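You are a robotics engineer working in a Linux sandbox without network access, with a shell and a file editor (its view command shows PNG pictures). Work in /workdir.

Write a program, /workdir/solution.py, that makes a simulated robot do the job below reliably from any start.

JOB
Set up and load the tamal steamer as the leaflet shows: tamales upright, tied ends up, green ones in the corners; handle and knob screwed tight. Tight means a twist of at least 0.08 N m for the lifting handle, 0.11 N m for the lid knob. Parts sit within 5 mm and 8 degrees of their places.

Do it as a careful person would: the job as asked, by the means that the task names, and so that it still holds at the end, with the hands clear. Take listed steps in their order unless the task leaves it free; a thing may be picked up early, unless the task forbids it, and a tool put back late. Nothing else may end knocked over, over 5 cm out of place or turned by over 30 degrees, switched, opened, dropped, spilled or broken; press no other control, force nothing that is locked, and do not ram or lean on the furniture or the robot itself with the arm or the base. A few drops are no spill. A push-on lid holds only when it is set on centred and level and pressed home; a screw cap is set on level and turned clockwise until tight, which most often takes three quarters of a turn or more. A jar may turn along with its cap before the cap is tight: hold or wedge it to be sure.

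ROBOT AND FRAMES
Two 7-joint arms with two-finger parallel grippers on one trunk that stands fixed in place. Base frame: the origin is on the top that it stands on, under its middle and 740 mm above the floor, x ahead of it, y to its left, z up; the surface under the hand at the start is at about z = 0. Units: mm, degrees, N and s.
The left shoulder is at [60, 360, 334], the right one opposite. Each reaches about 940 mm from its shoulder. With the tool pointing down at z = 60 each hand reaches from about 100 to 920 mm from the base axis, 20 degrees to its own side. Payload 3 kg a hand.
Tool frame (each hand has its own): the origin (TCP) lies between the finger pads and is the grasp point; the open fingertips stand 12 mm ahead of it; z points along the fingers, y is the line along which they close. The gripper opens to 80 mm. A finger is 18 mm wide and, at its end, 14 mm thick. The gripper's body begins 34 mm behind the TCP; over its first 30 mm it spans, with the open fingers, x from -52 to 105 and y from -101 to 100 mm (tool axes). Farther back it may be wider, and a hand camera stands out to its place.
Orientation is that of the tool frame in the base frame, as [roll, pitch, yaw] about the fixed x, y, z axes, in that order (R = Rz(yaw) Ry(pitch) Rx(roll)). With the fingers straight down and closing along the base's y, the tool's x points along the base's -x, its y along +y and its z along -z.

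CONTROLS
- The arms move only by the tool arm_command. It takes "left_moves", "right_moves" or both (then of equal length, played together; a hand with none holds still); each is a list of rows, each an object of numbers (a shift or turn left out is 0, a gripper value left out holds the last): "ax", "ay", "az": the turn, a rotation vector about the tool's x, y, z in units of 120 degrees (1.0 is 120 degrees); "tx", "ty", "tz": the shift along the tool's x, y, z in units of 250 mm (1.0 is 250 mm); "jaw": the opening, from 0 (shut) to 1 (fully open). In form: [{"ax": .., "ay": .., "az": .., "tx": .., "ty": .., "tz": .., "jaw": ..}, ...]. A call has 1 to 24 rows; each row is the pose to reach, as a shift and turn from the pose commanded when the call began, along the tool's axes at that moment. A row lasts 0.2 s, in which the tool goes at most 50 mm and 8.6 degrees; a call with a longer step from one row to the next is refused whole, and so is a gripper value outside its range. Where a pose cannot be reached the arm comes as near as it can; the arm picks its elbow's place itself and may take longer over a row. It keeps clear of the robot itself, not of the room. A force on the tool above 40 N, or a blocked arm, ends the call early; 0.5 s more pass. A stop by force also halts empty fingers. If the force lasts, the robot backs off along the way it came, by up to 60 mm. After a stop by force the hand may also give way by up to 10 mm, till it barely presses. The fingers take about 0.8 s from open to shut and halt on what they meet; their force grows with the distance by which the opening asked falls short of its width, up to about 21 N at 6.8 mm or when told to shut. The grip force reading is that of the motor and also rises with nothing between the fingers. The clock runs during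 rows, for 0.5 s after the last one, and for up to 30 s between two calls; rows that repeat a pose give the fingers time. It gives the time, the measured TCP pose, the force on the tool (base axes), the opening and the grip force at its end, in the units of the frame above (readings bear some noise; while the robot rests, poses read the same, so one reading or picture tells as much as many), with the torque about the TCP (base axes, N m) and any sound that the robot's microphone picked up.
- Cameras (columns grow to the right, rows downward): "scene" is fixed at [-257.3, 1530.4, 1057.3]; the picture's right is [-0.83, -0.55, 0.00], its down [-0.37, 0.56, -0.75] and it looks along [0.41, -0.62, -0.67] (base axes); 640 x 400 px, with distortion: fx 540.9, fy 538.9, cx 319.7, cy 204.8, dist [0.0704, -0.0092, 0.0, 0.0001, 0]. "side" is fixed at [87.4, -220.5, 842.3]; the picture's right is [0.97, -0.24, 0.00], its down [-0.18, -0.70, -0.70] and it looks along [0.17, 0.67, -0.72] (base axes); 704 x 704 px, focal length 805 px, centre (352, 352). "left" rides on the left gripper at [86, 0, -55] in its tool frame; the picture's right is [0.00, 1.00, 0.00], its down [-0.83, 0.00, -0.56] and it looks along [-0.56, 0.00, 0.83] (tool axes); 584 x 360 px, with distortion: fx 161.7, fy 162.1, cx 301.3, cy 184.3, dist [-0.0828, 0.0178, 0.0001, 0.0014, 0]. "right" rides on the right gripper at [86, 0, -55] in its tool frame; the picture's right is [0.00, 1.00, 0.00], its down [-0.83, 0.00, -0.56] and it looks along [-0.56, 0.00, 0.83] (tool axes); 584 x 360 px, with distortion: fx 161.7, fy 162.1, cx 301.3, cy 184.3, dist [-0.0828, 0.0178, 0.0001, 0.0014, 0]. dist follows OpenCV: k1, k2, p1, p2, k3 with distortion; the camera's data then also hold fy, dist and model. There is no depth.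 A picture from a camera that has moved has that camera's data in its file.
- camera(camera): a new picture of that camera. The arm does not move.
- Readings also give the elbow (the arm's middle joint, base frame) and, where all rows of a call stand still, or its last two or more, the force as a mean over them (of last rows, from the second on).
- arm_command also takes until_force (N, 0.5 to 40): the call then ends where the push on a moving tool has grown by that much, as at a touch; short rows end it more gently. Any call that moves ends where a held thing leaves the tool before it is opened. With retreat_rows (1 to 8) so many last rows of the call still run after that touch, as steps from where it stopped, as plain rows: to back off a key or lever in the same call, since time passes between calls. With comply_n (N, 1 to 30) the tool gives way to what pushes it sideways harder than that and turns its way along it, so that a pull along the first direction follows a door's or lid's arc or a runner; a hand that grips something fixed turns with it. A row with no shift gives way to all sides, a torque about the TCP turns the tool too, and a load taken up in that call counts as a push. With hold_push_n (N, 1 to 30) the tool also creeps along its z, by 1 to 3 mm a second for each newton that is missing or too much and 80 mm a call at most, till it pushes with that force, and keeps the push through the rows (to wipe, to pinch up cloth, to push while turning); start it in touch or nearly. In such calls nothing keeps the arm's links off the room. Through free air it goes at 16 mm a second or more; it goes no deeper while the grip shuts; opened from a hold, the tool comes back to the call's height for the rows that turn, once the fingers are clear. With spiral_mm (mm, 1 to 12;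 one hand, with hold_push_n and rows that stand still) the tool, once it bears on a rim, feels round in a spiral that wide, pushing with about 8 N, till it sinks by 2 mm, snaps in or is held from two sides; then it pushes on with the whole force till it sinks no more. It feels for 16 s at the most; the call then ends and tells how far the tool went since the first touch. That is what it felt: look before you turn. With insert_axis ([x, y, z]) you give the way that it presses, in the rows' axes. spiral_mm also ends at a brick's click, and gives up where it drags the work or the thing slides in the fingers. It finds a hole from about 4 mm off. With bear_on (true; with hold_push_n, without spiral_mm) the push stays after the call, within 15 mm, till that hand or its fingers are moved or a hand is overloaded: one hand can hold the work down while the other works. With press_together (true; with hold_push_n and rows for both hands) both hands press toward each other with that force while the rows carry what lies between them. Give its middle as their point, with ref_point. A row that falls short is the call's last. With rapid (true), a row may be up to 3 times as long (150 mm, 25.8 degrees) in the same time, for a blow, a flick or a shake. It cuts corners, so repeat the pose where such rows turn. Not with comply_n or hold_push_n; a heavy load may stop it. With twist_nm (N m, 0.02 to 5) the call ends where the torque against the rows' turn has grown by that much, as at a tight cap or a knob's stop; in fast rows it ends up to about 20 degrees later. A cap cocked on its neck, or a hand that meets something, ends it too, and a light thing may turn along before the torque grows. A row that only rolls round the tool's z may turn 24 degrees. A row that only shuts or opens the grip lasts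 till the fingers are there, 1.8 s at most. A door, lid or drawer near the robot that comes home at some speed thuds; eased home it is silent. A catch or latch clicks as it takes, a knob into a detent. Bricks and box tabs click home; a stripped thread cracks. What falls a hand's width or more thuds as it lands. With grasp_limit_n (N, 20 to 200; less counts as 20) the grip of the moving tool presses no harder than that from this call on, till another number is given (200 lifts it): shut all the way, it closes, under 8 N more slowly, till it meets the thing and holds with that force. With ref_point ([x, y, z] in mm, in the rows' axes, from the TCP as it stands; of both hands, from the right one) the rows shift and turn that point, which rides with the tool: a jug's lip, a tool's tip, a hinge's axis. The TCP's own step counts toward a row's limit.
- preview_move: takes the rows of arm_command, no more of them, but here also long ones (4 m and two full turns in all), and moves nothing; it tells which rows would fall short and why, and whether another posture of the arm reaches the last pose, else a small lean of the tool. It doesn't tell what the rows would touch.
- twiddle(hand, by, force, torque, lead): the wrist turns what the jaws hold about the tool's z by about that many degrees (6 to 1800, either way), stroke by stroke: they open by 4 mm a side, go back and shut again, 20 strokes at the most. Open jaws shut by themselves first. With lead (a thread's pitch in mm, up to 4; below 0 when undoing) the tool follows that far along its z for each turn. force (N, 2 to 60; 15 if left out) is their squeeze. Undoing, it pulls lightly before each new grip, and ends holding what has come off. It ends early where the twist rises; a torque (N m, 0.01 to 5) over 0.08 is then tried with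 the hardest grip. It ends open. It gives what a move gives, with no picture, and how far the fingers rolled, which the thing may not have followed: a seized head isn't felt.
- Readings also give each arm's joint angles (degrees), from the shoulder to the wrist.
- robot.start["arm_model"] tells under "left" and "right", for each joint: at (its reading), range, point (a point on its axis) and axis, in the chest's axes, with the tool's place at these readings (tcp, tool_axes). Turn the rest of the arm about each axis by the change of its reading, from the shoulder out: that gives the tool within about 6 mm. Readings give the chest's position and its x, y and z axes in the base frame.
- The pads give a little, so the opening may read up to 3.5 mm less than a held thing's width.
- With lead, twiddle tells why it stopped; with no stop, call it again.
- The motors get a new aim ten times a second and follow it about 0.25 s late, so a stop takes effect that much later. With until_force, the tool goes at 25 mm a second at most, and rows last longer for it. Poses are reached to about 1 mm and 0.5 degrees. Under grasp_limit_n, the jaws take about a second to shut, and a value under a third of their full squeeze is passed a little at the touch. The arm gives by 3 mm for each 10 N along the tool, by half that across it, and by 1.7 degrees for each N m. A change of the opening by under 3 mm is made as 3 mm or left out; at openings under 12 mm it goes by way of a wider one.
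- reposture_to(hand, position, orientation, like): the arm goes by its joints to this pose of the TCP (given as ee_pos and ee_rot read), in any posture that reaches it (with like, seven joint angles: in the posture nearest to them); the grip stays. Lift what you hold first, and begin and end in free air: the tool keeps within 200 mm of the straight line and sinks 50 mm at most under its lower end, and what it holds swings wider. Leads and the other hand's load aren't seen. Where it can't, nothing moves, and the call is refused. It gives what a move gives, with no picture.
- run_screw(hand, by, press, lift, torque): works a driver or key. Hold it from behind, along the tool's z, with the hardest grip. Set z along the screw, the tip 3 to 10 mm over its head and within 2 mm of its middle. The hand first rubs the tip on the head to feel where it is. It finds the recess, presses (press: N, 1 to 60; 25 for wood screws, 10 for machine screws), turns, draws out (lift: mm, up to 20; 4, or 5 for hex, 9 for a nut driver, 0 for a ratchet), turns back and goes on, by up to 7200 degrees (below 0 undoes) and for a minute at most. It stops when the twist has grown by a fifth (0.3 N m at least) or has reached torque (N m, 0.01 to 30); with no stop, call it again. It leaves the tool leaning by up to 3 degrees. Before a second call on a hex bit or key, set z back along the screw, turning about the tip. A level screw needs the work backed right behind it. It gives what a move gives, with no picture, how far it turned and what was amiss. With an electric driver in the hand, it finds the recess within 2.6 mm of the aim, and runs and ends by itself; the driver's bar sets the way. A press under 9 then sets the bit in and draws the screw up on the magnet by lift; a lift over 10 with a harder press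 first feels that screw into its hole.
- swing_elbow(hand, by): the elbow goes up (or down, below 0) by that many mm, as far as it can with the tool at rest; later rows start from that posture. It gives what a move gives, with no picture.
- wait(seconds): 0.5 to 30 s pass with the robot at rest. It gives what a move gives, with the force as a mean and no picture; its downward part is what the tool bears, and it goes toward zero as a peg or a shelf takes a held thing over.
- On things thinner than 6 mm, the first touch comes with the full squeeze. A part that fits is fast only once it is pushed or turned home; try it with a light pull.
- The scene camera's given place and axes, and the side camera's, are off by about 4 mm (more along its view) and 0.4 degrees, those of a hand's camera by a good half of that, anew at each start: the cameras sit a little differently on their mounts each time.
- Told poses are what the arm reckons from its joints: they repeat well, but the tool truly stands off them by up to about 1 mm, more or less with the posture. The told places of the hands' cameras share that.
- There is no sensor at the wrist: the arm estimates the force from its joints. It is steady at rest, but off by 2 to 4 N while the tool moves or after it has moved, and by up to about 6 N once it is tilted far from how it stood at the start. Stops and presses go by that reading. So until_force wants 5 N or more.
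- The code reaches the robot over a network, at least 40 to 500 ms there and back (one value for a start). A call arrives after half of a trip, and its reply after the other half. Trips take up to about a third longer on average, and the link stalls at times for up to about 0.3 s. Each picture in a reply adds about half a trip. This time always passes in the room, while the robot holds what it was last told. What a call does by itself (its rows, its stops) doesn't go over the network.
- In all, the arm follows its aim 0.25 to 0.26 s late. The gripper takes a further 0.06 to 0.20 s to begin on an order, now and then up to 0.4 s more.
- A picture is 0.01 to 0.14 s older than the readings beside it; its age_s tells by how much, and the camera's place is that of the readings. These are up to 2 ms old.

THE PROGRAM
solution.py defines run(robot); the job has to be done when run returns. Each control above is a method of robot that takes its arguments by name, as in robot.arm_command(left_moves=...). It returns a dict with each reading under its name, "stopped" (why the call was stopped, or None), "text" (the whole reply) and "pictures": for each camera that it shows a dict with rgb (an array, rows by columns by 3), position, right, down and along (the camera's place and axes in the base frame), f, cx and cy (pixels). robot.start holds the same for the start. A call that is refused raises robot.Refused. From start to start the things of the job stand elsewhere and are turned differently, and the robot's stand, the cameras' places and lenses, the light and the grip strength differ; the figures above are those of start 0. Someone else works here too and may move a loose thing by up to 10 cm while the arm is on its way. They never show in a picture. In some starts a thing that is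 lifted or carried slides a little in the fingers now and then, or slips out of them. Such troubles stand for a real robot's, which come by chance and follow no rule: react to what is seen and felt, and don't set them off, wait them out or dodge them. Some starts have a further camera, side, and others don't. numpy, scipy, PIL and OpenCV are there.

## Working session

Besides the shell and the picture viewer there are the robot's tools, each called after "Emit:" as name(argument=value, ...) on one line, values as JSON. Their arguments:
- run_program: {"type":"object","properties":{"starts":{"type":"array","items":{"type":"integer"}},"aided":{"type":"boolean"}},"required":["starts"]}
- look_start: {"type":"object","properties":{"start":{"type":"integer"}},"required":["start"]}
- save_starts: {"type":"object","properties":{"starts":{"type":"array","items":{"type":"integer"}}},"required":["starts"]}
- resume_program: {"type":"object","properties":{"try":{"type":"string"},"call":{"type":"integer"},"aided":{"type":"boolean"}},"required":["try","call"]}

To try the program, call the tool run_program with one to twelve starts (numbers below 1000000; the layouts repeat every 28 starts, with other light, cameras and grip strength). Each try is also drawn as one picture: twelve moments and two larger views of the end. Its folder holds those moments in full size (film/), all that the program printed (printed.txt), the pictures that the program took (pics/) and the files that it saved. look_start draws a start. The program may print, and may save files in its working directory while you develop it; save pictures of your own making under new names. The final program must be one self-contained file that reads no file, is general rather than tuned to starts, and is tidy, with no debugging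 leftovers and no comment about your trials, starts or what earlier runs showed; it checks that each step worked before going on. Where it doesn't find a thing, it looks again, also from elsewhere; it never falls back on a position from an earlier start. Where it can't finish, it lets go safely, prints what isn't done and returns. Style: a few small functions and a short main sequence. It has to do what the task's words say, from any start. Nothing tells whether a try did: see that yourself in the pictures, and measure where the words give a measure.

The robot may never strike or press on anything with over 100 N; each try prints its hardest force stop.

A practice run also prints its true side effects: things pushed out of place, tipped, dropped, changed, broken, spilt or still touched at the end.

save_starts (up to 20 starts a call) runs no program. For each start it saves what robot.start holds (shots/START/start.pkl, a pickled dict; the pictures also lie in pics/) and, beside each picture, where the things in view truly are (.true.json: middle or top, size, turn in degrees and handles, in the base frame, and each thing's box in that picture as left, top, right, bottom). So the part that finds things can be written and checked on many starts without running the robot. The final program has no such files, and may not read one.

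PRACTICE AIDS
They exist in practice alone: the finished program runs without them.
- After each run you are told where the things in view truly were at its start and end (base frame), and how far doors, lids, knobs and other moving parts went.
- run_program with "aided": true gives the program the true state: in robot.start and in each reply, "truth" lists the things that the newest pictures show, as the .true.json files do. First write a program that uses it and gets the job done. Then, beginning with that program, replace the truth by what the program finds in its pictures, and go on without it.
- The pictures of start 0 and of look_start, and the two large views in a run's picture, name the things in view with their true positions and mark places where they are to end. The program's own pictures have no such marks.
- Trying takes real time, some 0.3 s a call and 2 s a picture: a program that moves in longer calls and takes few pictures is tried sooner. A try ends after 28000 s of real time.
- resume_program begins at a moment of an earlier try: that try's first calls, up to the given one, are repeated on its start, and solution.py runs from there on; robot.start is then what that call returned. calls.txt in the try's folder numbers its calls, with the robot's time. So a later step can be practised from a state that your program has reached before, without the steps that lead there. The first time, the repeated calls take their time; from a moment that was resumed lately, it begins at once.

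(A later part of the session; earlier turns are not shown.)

```bash
cd /workdir; cat src/see.py
```

```text
# Pictures

def ramp(value, zero, one):
    return np.clip((value - zero) / (one - zero), 0, 1)


def sample(image, pixels):
    pixels = np.asarray(pixels, np.float32).reshape(len(pixels), -1, 2)
    return cv2.remap(image, pixels, None, cv2.INTER_LINEAR, borderMode=cv2.BORDER_CONSTANT)


class View:
    """One picture of the hand camera, with colours relative to the table's."""

    def __init__(self, picture, tool, opening, mount, table):
        self.picture, self.tool = picture, tool
        self.matrix = np.array([[picture["f"], 0, picture["cx"]], [0, picture["fy"], picture["cy"]], [0, 0, 1.0]])
        self.remount(mount)
        self.r, self.g, self.b = cv2.split(np.float32(np.asarray(picture["rgb"]) / table))
        self.free = np.zeros_like(self.r)
        self.free[2:int(picture["cy"] + 0.72 * picture["fy"]), 2:-2] = 1
        for side in (1, -1):
            for part in FINGER:
                corners = self.project(tool[0] + ((part + [0, opening / 2, 0]) * [1, side, 1]) @ tool[1].T)
                cv2.fillConvexPoly(self.free, cv2.convexHull(np.int32(corners.round())), 0)

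    def remount(self, mount):
        told = np.array([self.picture[axis] for axis in ("right", "down", "along")], float)
        self.place = self.picture["position"] + mount[:3] @ told
        self.axes = Rotation.from_rotvec(mount[3:], degrees=True).as_matrix() @ told

    def flat(self, points):
        seen = (points - self.place) @ self.axes.T
        return np.clip(seen[..., :2] / np.maximum(seen[..., 2:], 1e-3), -4, 4)

    def project(self, points):
        x, y = np.moveaxis(self.flat(points), -1, 0)
        k1, k2, p1, p2, k3 = self.picture["dist"]
        rr = x * x + y * y
        gain = 1 + rr * (k1 + rr * (k2 + rr * k3))
        bent = [x * gain + 2 * p1 * x * y + p2 * (rr + 2 * x * x), y * gain + p1 * (rr + 2 * y * y) + 2 * p2 * x * y]
        return np.stack(bent, -1) * self.matrix.diagonal()[:2] + self.matrix[:2, 2]

    def plan(self, feature, centre, half, pitch=1.0):
        """The feature as seen from straight above on the level of centre, and the place of each cell."""
        ticks = np.arange(-int(half / pitch), int(half / pitch) + 1) * pitch
        points = np.stack(np.meshgrid(ticks, ticks, [0.0], indexing="ij"), -1)[:, :, 0] + centre[:3]
        return sample(feature, self.project(points)), points

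    def values(self, feature, points):
        return sample(feature, self.project(points))


def table_colour(view):
    colours = np.asarray(view.picture["rgb"])[view.free > 0]
    low, high = np.percentile(colours.sum(1), (55, 85))
    return np.median(colours[(colours.sum(1) >= low) & (colours.sum(1) <= high)], 0)


def ratio(low, high):
    return (low + 0.02) / (high + 0.02)


def blue(view):
    return ramp(ratio(view.r, view.b), 0.8, 0.55) * ramp(ratio(view.g, view.b), 1.0, 0.85)


def red(view):
    return ramp(ratio(view.g, view.r), 0.6, 0.45)


def green(view):
    leaf = ramp(ratio(view.r, view.g), 1.0, 0.88) * ramp(ratio(view.b, view.g), 0.9, 0.75)
    return cv2.morphologyEx(leaf, cv2.MORPH_CLOSE, np.ones((7, 7), np.uint8))


def yellowish(view):
    return ratio(view.g, view.r) - ratio(view.b, view.g)


def corn(view):
    hue, yellow = ratio(view.g, view.r), cv2.blur(yellowish(view), (3, 3))
    return ramp(yellow - np.percentile(yellow[view.free > 0], 60), 0.06, 0.11) * ramp(hue, 0.68, 0.75) * ramp(hue, 1.2, 1.1)


def wood(view):
    return ramp(ratio(view.b, view.r), 0.8, 0.65) * ramp(ratio(view.g, view.r), 0.92, 0.84) * (1 - red(view))


def black(view):
    return ramp(np.maximum(view.r, view.b) / np.percentile(view.g[view.free > 0], 75), 0.6, 0.4)


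def dark(view):
    return ramp(np.maximum(view.r, view.b) / np.percentile(view.g[view.free > 0], 75), 0.8, 0.65)


def thin_dark(image, size):
    around = cv2.morphologyEx(image, cv2.MORPH_CLOSE, cv2.getStructuringElement(cv2.MORPH_ELLIPSE, (size, size)))
    return (around - image) / (around + 0.05)


def silvery(view):
    tint = cv2.blur(ratio(view.b, view.r), (3, 3))
    steel = np.maximum(ramp(tint, 1.02, 1.07), ramp(view.g, 0.85, 0.6)).clip(0.6) * ramp(tint, 0.75, 0.9) * ramp(tint, 3.0, 2.2)
    holes = cv2.morphologyEx(np.float32(thin_dark(view.g, 5) > 0.12), cv2.MORPH_CLOSE, np.ones((13, 13)))
    return steel * (1 - cv2.morphologyEx(holes, cv2.MORPH_OPEN, np.ones((13, 13))))


def dim(view):
    return -view.r


def unblue(view):
    return view.r - 0.3 * view.b


def leafy(view):
    return 2 * view.g - view.r - view.b


def outline(view, solids, pose):
    """Model points on the visible silhouette of convex solids, with their outward directions in the picture."""
    flats = [np.float32(view.flat(placed(solid, pose))) for solid in solids]
    orders = [cv2.convexHull(flat, returnPoints=False)[:, 0] for flat in flats]
    points, normals = [], []
    for k, solid in enumerate(solids):
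        loop = solid[np.r_[orders[k], orders[k][0]]]
        length = np.r_[0, np.cumsum(np.linalg.norm(np.diff(view.project(placed(loop, pose)), axis=0), axis=1))]
        marks = np.arange(0, length[-1], max(1.5, length[-1] / 300))
        here, ahead = (np.stack([np.interp(marks + d, length, c) for c in loop.T], 1) for d in (0, 0.3))
        pixels = view.project(placed(here, pose))
        along = view.project(placed(ahead, pose)) - pixels
        keep = sample(view.free, pixels)[:, 0] > 0.99
        for other in set(range(len(solids))) - {k}:
            hull = flats[other][orders[other]]
            keep &= [cv2.pointPolygonTest(hull, tuple(p), True) < -0.004 for p in view.flat(placed(here, pose))]
        points.append(here[keep])
        normals.append((along[:, ::-1] * [1, -1] / (np.linalg.norm(along, axis=1, keepdims=True) + 1e-9))[keep])
    return np.vstack(points), np.vstack(normals)


def steepest_drop(feature, pixels, normals, reach):
    offsets = np.arange(-reach, reach + 0.1, 0.25)
    rays = pixels[:, None] + offsets[:, None] * normals[:, None]
    drop = sample(feature, rays - 0.75 * normals[:, None]) - sample(feature, rays + 0.75 * normals[:, None])
    best = np.argmax(drop * np.exp(-0.5 * (offsets / reach) ** 2), 1)
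    weight = np.maximum(drop, 0) ** 3 * (abs(offsets - offsets[best, None]) <= 1.25) + 1e-12
    return (weight * offsets).sum(1) / weight.sum(1), drop[np.arange(len(drop)), best]


def fit(views, edge, solids, pose, free=(0, 1), reaches=(7, 4, 2.5)):
    """Lays a model's silhouette on the places where the edge feature drops. Gives the pose and the share that agrees."""
    pose, free, features = np.array(pose, float), list(free), [edge(view) for view in views]
    for reach in reaches:
        outlines = [outline(view, solids, pose) for view in views]
        if min(len(points) for points, _ in outlines) < 20:
            return pose, 0.0

        def pixels():
            return [view.project(placed(points, pose)) for view, (points, _) in zip(views, outlines)]

        def misses(values):
            pose[free] = values[1:]
            return ((np.vstack(pixels()) - before) * np.vstack(normals)).sum(1) + values[0] - offset

        before, normals, guess = np.vstack(pixels()), [normal for _, normal in outlines], np.r_[0, pose[free]]
        offset, drop = np.hstack([steepest_drop(*ray, reach) for ray in zip(features, pixels(), normals)])
        sure = ramp(drop, 0.02, max(0.05, np.median(drop)))
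        best = least_squares(lambda v: np.r_[sure * misses(v), 2 * v[0], 0.02 * (v - guess)], guess, loss="cauchy", f_scale=reach / 6)
        agreed = np.mean((abs(misses(best.x)) < 1.2) & (drop > 0.03))
    return pose, agreed


def template(solid_list, yaw, pitch):
    """Weights that reward a band inside a model's outline, seen from above, and punish one outside it."""
    half = int(max(np.linalg.norm(solid[:, :2], axis=1).max() for solid in solid_list) / pitch) + 8
    shape = np.zeros((2 * half + 1, 2 * half + 1), np.uint8)
    for solid in solid_list:
        corners = placed(solid, [0, 0, 0, yaw])[:, 1::-1] / pitch + half
        cv2.fillConvexPoly(shape, cv2.convexHull(np.int32(corners.round())), 1)
    inside, outside = (cv2.distanceTransform(side, cv2.DIST_L2, 3) for side in (shape, 1 - shape))
    inside, outside = (inside > 1) & (inside < 9), (outside > 1) & (outside < 6)
    return inside / inside.sum() - outside / outside.sum()


def candidates(view, thing, near, half, pitch=2.0):
    """Poses at which the thing's colour fills its outline, the best first."""
    mask, points = view.plan(thing.colour(view) * view.free, at(near, near[2] + thing.level), half + 110, pitch)
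    scores = np.array([cv2.filter2D(mask, -1, template(thing.rough, yaw, pitch), borderType=cv2.BORDER_CONSTANT) for yaw in thing.yaws])
    best = scores.max(0) * (np.abs(points[..., :2] - near[:2]).max(2) <= half)
    for _ in range(8):
        cell = np.unravel_index(np.argmax(best), best.shape)
        if best[cell] < 0.4:
            return
        yield np.r_[at(points[cell], near[2]), thing.yaws[np.argmax(scores[(slice(None), *cell)])]]
        best[np.linalg.norm(points - points[cell], axis=2) < 42] = 0


def find_all(view, thing, near, half):
    """Poses at which the thing's outline fits the picture and each of its solids shows its colour."""
    free = (0, 1, 3) if len(thing.yaws) > 1 else (0, 1)
    colour, found = thing.colour(view), []
    for guess in candidates(view, thing, near, half):
        pose, agreed = fit([view], thing.edge, thing.solids, guess, free)
        filled = min(view.values(colour, placed((solid + solid.mean(0)) / 2, pose)).mean() for solid in thing.solids)
        if agreed > thing.agreement and filled > 0.55 and all(apart(pose, other) > 30 for other in found):
            found.append(pose)
    return found


def find_tamales(view, near, half, colour):
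    """The middles of the tamales of that colour, with x toward the tuft."""
    lying = find_all(view, tamal(colour, False), at(near, 24), half + 40)
    upright = [pose for pose in find_all(view, tamal(colour, True), at(near, 0), half) if all(apart(pose, other) > 65 for other in lying)]
    return [np.r_[pose, 0, 0] for pose in lying] + [np.r_[at(pose, 49), -90, -90, 0] for pose in upright]


def find_tamal(view, near, half, colour):
    return min(find_tamales(view, near, half, colour), key=partial(apart, near), default=None)


def stands(pose):
    return pose[4] < -60


def refine_tamal(views, pose):
    """Two views give a tamal's height and the tilt of a lying one."""
    edge, free = (yellowish, (0, 1, 2)) if stands(pose) else (leafy, (0, 1, 2, 3, 4))
    return fit(views, edge, LYING, pose, free, (7, 5, 3, 2.5))[0]


def plumb_lean(view, colour):
    """The tool's lean at which a tamal that may have sagged in the fingers hangs plumb, from where its base shows."""
    angles, (pos, rot) = np.arange(-10, 80), view.tool
    rims = np.array([box((10, 10), (-8, 8), (89, 89), 4) @ (rot @ turn("y", angle)).T for angle in angles])
    covered = np.cumsum(view.values(colour(view), pos + rims).mean(1) - 0.4)
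    if covered.max() < 4 or np.argmax(covered) == len(angles) - 1:
        raise Trouble("the tamal does not hang in the fingers as it should")
    return -float(angles[np.argmax(covered)])


def find_pot(view, near, half):
    """The pot's middle from its rim, and its yaw from its two grips."""
    bars = np.array([[side * x, y, 81.4] for side in (1, -1) for x, y in [(120, -14), (120, 0), (120, 14), (111, 27), (111, -27)]])
    lines = thin_dark(view.r, 11) * view.free
    for pose in [near] * (len(near) == 4) + list(candidates(view, POT, at(near, 0), half)):
        pose = fit([view], dim, POT.rough, pose)[0]
        match = [view.values(lines, placed(bars, np.r_[pose[:3], yaw])).mean() for yaw in range(-90, 90)]
        pose, agreed = fit([view], dim, POT.solids, np.r_[pose[:3], np.argmax(match) - 90], (0, 1, 3), (4, 2.5, 2.5))
        if max(match) > 0.25 and agreed > 0.5:
            return pose
    return None


def find_lid(view, near, half):
    """The lid by its outline and its bare boss; from close by, the boss gives the middle."""
    for pose in find_all(view, LID, near, half):
        if view.values(blue(view), placed(circle(4, 58), pose)).mean() < 0.6 < view.values(blue(view), placed(circle(25, 53), pose)).mean():
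            centre, agreed = fit([view], unblue, BOSS, pose, reaches=(6, 3, 2))
            return centre if agreed > 0.6 else pose
    return None


def find_leaflet(view, near, half):
    """The near corner of the leaflet's foot, from the blue disc that is printed there."""
    places = at(near, 33) + box((-half, half), (-half, half), (0, 0), 4)
    inside, outside = (view.values(blue(view), places[:, None] + circle(radius, 0, 16) @ turn("y", -59).T).mean(1) for radius in (20, 33))
    return places[np.argmax(inside - outside)] - [20, 85, 33] if max(inside - outside) > 0.7 else None


def stands_free(view, pose, radius, z):
    return view.values(black(view) + 1 - view.free, placed(circle(radius, z), pose)).mean() < 0.4


def find_handle(view, near, half):
    for pose in find_all(view, HANDLE, at(near, 0), half):
        if stands_free(view, pose, 26, 68) and view.values(wood(view), placed(circle(15, 8), pose)).mean() > 0.25:
            return pose
    return None


def find_knob(view, near, half):
    knobs = find_all(view, KNOB, near, half)
    return next((pose for pose in knobs if stands_free(view, pose, 34, 20) and view.values(blue(view), placed(circle(24, 20), pose)).mean() < 0.2), None)


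def find_stand(view, near, half):
    """The middle of the two red dividers in their stand."""
    for pose in candidates(view, RED_PAIR, at(near, 0), half):
        pose, agreed = fit([view], RED_PAIR.edge, RED_PAIR.solids, pose, (0, 1, 3), (10, 7, 4, 2.5))
        if agreed > 0.4:
            return pose
    return None


def find_top_edge(view, near, silver):
    """A standing divider seen from right above: a bright line with two slots, or a red line with two ends."""
    feature = view.g if silver else view.r - view.g
    stations, across = np.arange(-40, 41, 2.0) * (1 if silver else 1.6), np.arange(-12, 12.1, 0.25)
    grid = np.stack(np.meshgrid(stations, across, [0.0], indexing="ij"), -1)[:, :, 0]
    strip = view.values(feature, placed(grid, near))
    ridge = cv2.blur(strip, (9, 1)) - np.maximum(*(np.roll(cv2.blur(strip, (9, 1)), shift, 1) for shift in (14, -14)))
    offsets = across[16:-16][np.argmax(ridge[:, 16:-16], 1)]
    line = least_squares(lambda v: v[0] + v[1] * stations - offsets, [np.median(offsets), 0], loss="cauchy", f_scale=0.4)
    if np.mean(abs(line.fun) < 1) < 0.7:
        return None
    pose = np.r_[placed(np.array([0, line.x[0], 0]), near), near[3] + np.degrees(line.x[1])]
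    ticks, shifts = np.arange(-100, 100.1, 0.25), np.arange(-14, 14.01, 0.1)
    profile = cv2.GaussianBlur(view.values(feature, placed(np.outer(ticks, [1, 0, 0]), pose)), (1, 9), 0)[:, 0]
    level = np.log(np.maximum(profile, 0) + 0.1)
    marks = [(19, 0.5), (23.5, -1), (28, 0.5)] if silver else [(75, 1), (77, -1)]
    score = sum(weight * np.interp(shifts + side * x, ticks, level) for x, weight in marks for side in (1, -1))
    if score.max() < 0.25:
        return None
    weight = np.maximum(score - 0.7 * score.max(), 0) * (abs(shifts - shifts[np.argmax(score)]) < 2.5)
    return np.r_[pose[:3] + heading(pose[3]) * np.average(shifts, weights=weight), pose[3]]


def guess_rack(view, near, half):
    """The pose and apparent scale at which the rack's rings of holes cover most dark spots."""
    grey, points = view.plan(view.g, near, half + 75)
    spots = view.plan(view.free, near, half + 75)[0] * thin_dark(grey, 9)
    options = []
    for scale in np.arange(0.92, 1.07, 0.02):
        radius = np.hypot(*np.mgrid[-75:76, -75:76]) / scale
        kernel = np.cos((radius - 21.2) * 2 * np.pi / 13.7) * (radius > 14.4) * (radius < 69.2)
        score = cv2.filter2D(spots, -1, kernel, borderType=cv2.BORDER_CONSTANT)
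        options.append((score.max(), scale, np.argmax(score)))
    _, scale, cell = max(options)
    poses = [np.r_[points.reshape(-1, 3)[cell], yaw] for yaw in range(180)]
    return max(poses, key=lambda p: sample(spots, (placed(scale * HOLES, p) - points[0, 0])[:, 1::-1]).sum()), scale


def find_rack(view, near, half):
    """The rack's pose, with the numbers and the pixels of the holes that were seen."""
    pose, scale = guess_rack(view, near, half)
    values = np.r_[pose[[0, 1, 3]], scale]
    patch = box((-4, 4), (-4, 4), (0, 0), 0.5)
    patch = patch[np.linalg.norm(patch, axis=1) < 4.2]

    def holes(v):
        return placed(v[3] * HOLES, [v[0], v[1], near[2], v[2]])

    for _ in range(3):
        cells = holes(values)[:, None] + patch
        grey = view.values(view.g, cells)
        weight = np.maximum(np.percentile(grey, 45, axis=1, keepdims=True) - grey, 1e-6)
        found = (cells * weight[..., None]).sum(1) / weight.sum(1)[:, None]
        good = (grey.min(1) < 0.94 * np.percentile(grey, 75, axis=1)) & (view.values(view.free, cells).min(1) > 0.99)
        if good.sum() < 30:
            return None
        values = least_squares(lambda v: (holes(v) - found)[good].ravel(), values, loss="cauchy", f_scale=0.4).x
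    good &= np.linalg.norm(holes(values) - found, axis=1) < 1.2
    pose[[0, 1, 3]] = values[:3]
    return (pose, good, view.project(found[good])) if good.sum() >= (50 if half > 150 else 30) else None


def rack_pose(view, near, half):
    sighting = find_rack(view, near, half)
    return sighting and sighting[0]


def solve_mount(views, sightings):
    """The camera's error on its mount that makes all sightings of the rack agree."""
    pose = sightings[-1][0]

    def misses(values):
        holes = placed(HOLES, [values[6], values[7], pose[2], values[8]])
        errors = [0.3 * values[:3], 3 * values[3:6]]
        for view, (own, good, pixels) in zip(views, sightings):
            view.remount(values[:6])
            twin = holes if np.cos(np.radians(own[3] - pose[3])) > 0 else 2 * holes.mean(0) - holes
            errors.append((view.project(twin[good]) - pixels).ravel())
        return np.concatenate(errors)

    best = least_squares(misses, np.r_[np.zeros(6), pose[[0, 1, 3]]], loss="soft_l1", f_scale=0.3)
    return best.x[:6], np.median(abs(misses(best.x)))


def behind_pot(view, points, pot):
    share = (98 - points[..., 2:]) / (view.place[2] - points[..., 2:])
    inside = [np.linalg.norm((p - pot[:3])[..., :2], axis=-1) < 93 for p in (points, points + share * (view.place - points))]
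    return (share[..., 0] > 0) & (inside[0] != inside[1])


def match(views, layers, stray, poses, margin, pot):
    """How well each pose puts the thing's edges where its colour ends, and its slots on thin lines."""
    axes = turn("ZYX", poses[:, 3:]).transpose(0, 2, 1)
    points, out = stray.probes[:, :3] @ axes + poses[:, None, :3], stray.probes[:, 3:] @ axes
    total, count, edge = 0, 1, np.arange(len(stray.probes)) >= stray.slots
    for view, layer in zip(views, layers):
        deep, inner, outer = (view.values(layer, points + way * out) for way in (
            np.where(edge, -7 - margin, -5)[:, None], np.where(edge, -margin, 0)[:, None], np.where(edge, margin, 5)[:, None]))
        step, inside, across = (np.linalg.norm((one - other)[..., :3], axis=2) for one, other in [(inner, outer), (inner, deep), (deep, outer)])
        border = inner[..., 3] * (0.2 * (1 - outer[..., 3]) + 0.8 * np.tanh(4 * step) * (1 - 0.7 * np.tanh(3 * inside)))
        line = np.tanh(4 * (np.minimum(step, inside) - across).clip(0))
        seen = view.values(view.free, points) * ~behind_pot(view, points, pot)
        total, count = total + seen * np.where(edge, border, line), count + seen
    lines = (total / count)[:, ~edge].sum(1) / 2 * (margin < 4)
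    return (total / count)[:, edge].mean(1) * (1 + lines) + 0.05 * np.minimum(points[..., 2].min(1) - 1, 0)


def find_stray(views, stray, near, pot, possible):
    """The pose of a thing that may lie anyhow, and its match: many unlike guesses are improved by ever smaller random steps."""
    layers = [np.dstack([np.log(np.dstack([view.r, view.g, view.b]) + 0.1), stray.colour(view)]) for view in views]
    random = np.random.default_rng()
    poses = np.r_[at(near, 50), 0, 0, 0] + random.uniform(-1, 1, (32000, 6)) * [130, 130, 50, 90, 40, 90]
    for margin, keep in zip(np.geomspace(10, 1.3, 32), np.geomspace(1200, 8, 32).astype(int)):
        scores = match(views, layers, stray, poses, margin, pot) * possible(poses)
        poses = poses[np.argsort(-scores)]
        cells = np.c_[poses[:, :5] // 20, poses[:, 5] % 180 // 45]
        best = poses[np.sort(np.unique(cells, axis=0, return_index=True)[1])[:keep]]
        sizes = np.linspace(0, margin, 1000 // keep + 3)[:, None, None] * [1, 1, 1, 1, 1, 2.5]
        poses = np.vstack([*(best + sizes * random.normal(size=(len(sizes), *best.shape))), best + [0, 0, 0, 0, 0, 180]])
    return best[0], scores.max()


# The parts, in millimetres

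BOARD, RACK_TOP, RACK_SEAT, LID_SEAT = 14.0, 20.2, 24.4, 90.0
Thing = namedtuple("Thing", "solids rough level colour edge yaws agreement", defaults=[[0], 0.6])

FINGER = [box((-10, 10), (-1, 16), (-10, 13)), np.vstack([box((-11, 11), (0, 20), (-8, -4)), box((-14, 14), (10, 44), (-34, -30))])]
HOLES = np.vstack([circle(21.2 + 13.7 * ring, 0, 10 + 6 * ring) for ring in range(4)])
POT_BODY = [lathe((90, 2), (94.2, 96.4), (91.8, 98.8), count=96)]
POT_GRIPS = [tube([side * x0, y0, 81.4], [side * x1, y1, 81.4], 3.3) for side in (1, -1)
             for x0, y0, x1, y1 in [(95, 27.5, 112, 27.5), (95, -27.5, 112, -27.5), (120, -19.5, 120, 19.5)]]
LID_SOLIDS = [lathe((86, 0), (96, 8.4), (96, 11.4)), lathe((85.3, 12), (85.3, 42.8), (10, 54))]
BOSS = [lathe((8.7, 56.2), (8.7, 58.2)), lathe((2.2, 55), (2.2, 68))]
HANDLE_HEAD = [lathe((11.7, 55.5), (11.7, 72.4), (8.7, 76))]
KNOB_SOLIDS = [lathe((10.7, 0), (10.7, 14)), lathe((16.5, 15.4), (16.5, 26), (15, 27.5))]
RED_PLATES = [box((-76, 76), (y - 1.5, y + 1.5), (25, 60)) for y in (-17, 17)]
UPRIGHT = [lathe((15.8, 0), (18.1, 5), (18.6, 42), (17.8, 57), (15.8, 67), (8.4, 79), count=24, flatten=0.85),
           lathe((8.4, 79), (13, 97.5), count=24, flatten=0.82)]
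LYING = [solid[:, ::-1] + [-49, 0, 0] for solid in UPRIGHT]

HAND = np.vstack([box((-32, 32), (-101, 101), (-100, -34), 8.5), box((-52, -32), (-20, 20), (-90, -38), 8.5),
                  box((69, 116), (-21, 21), (-86, -43), 8.5), lathe(*[(50, z) for z in range(-290, -99, 19)])])
FINGER_CORE = np.vstack([box((-9, 9), (0, 14), (-26, 9), 8), box((-11, 11), (14, 28), (-34, -26), 8)])
ROOM = [circle(102, 450) + at(SHOULDER, 0), box((745, 1200), (-400, 1200), (0, 900))]
POT_ROOM = [tube(one, other, 2.5) for one, other in zip(circle(93, 101), np.roll(circle(93, 101), 1, 0))]
POT_ROOM += [circle(92, RACK_SEAT), circle(12, 120), box((95, 124), (-31, 31), (0, 90)), box((-124, -95), (-31, 31), (0, 90))]
LEAFLET = [box((0.6 * z + 6, 300), (-4, 600), (z, z + 5)) for z in range(0, 450, 5)]
STAND = [box((-56, 56), (-102, 34), (0, 6)), box((-56, -40), (-102, 34), (0, 22)), box((40, 56), (-102, 34), (0, 22))]
SOCKET = [box((-17, 17), (-17, 17), (0, 24))]
TAMAL_ROOM = [tube([x, 0, 0], [x, 0, 0], radius) for x, radius in [(-32, 18), (-5, 18), (16, 15), (38, 12)]]

POT = Thing(POT_BODY + POT_GRIPS, POT_BODY, 97, blue, dim)
LID = Thing(LID_SOLIDS, LID_SOLIDS[1:], 43, blue, dim)
HANDLE = Thing(HANDLE_HEAD, HANDLE_HEAD, 68, dark, dim)
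KNOB = Thing(KNOB_SOLIDS, KNOB_SOLIDS, 22, black, dim)
FITTED_KNOB = Thing(KNOB_SOLIDS, KNOB_SOLIDS, 22, lambda view: 1 - blue(view), lambda view: -blue(view))
RED_PAIR = Thing(RED_PLATES, [np.vstack(RED_PLATES)], 55, red, lambda view: view.r - 1.5 * view.g, range(-90, 90, 6))


Stray = namedtuple("Stray", "colour body probes slots grips enough")


def divider(silver):
    """Probes are points on the edges with the way out; grips are a point, the axis to close along, the width and the slack."""
    half = 84.5 if silver else 76
    stations = np.linspace(-half + 10, half - 10, 9)
    probes = [[x, y, 0, 1, 0, 0] for x in (-23.5, 23.5) for y in (6, 13, 20)]
    probes += [[x, 27 * side, 0, 0, side, 0] for x in stations for side in (1, -1)]
    probes += [[half * side, y, 0, side, 0, 0] for y in (-18, -6, 6, 18) for side in (1, -1)]
    grips = [([x, 0, 0], 1, 54, 16) for x in stations] + [([x, y, 0], 2, 3, 40) for x in stations[::2] for y in (-17, 17)]
    return Stray(silvery if silver else red, box((-half, half), (-27, 27), (0, 0), 6), np.array(probes, float), 6, grips, 0.4)


def tamal(colour, upright):
    if upright:
        return Thing(UPRIGHT, UPRIGHT, 60, colour, yellowish, [20, 70], 0.4)
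    return Thing(LYING, LYING, 3, colour, leafy, range(-180, 180, 10))
```

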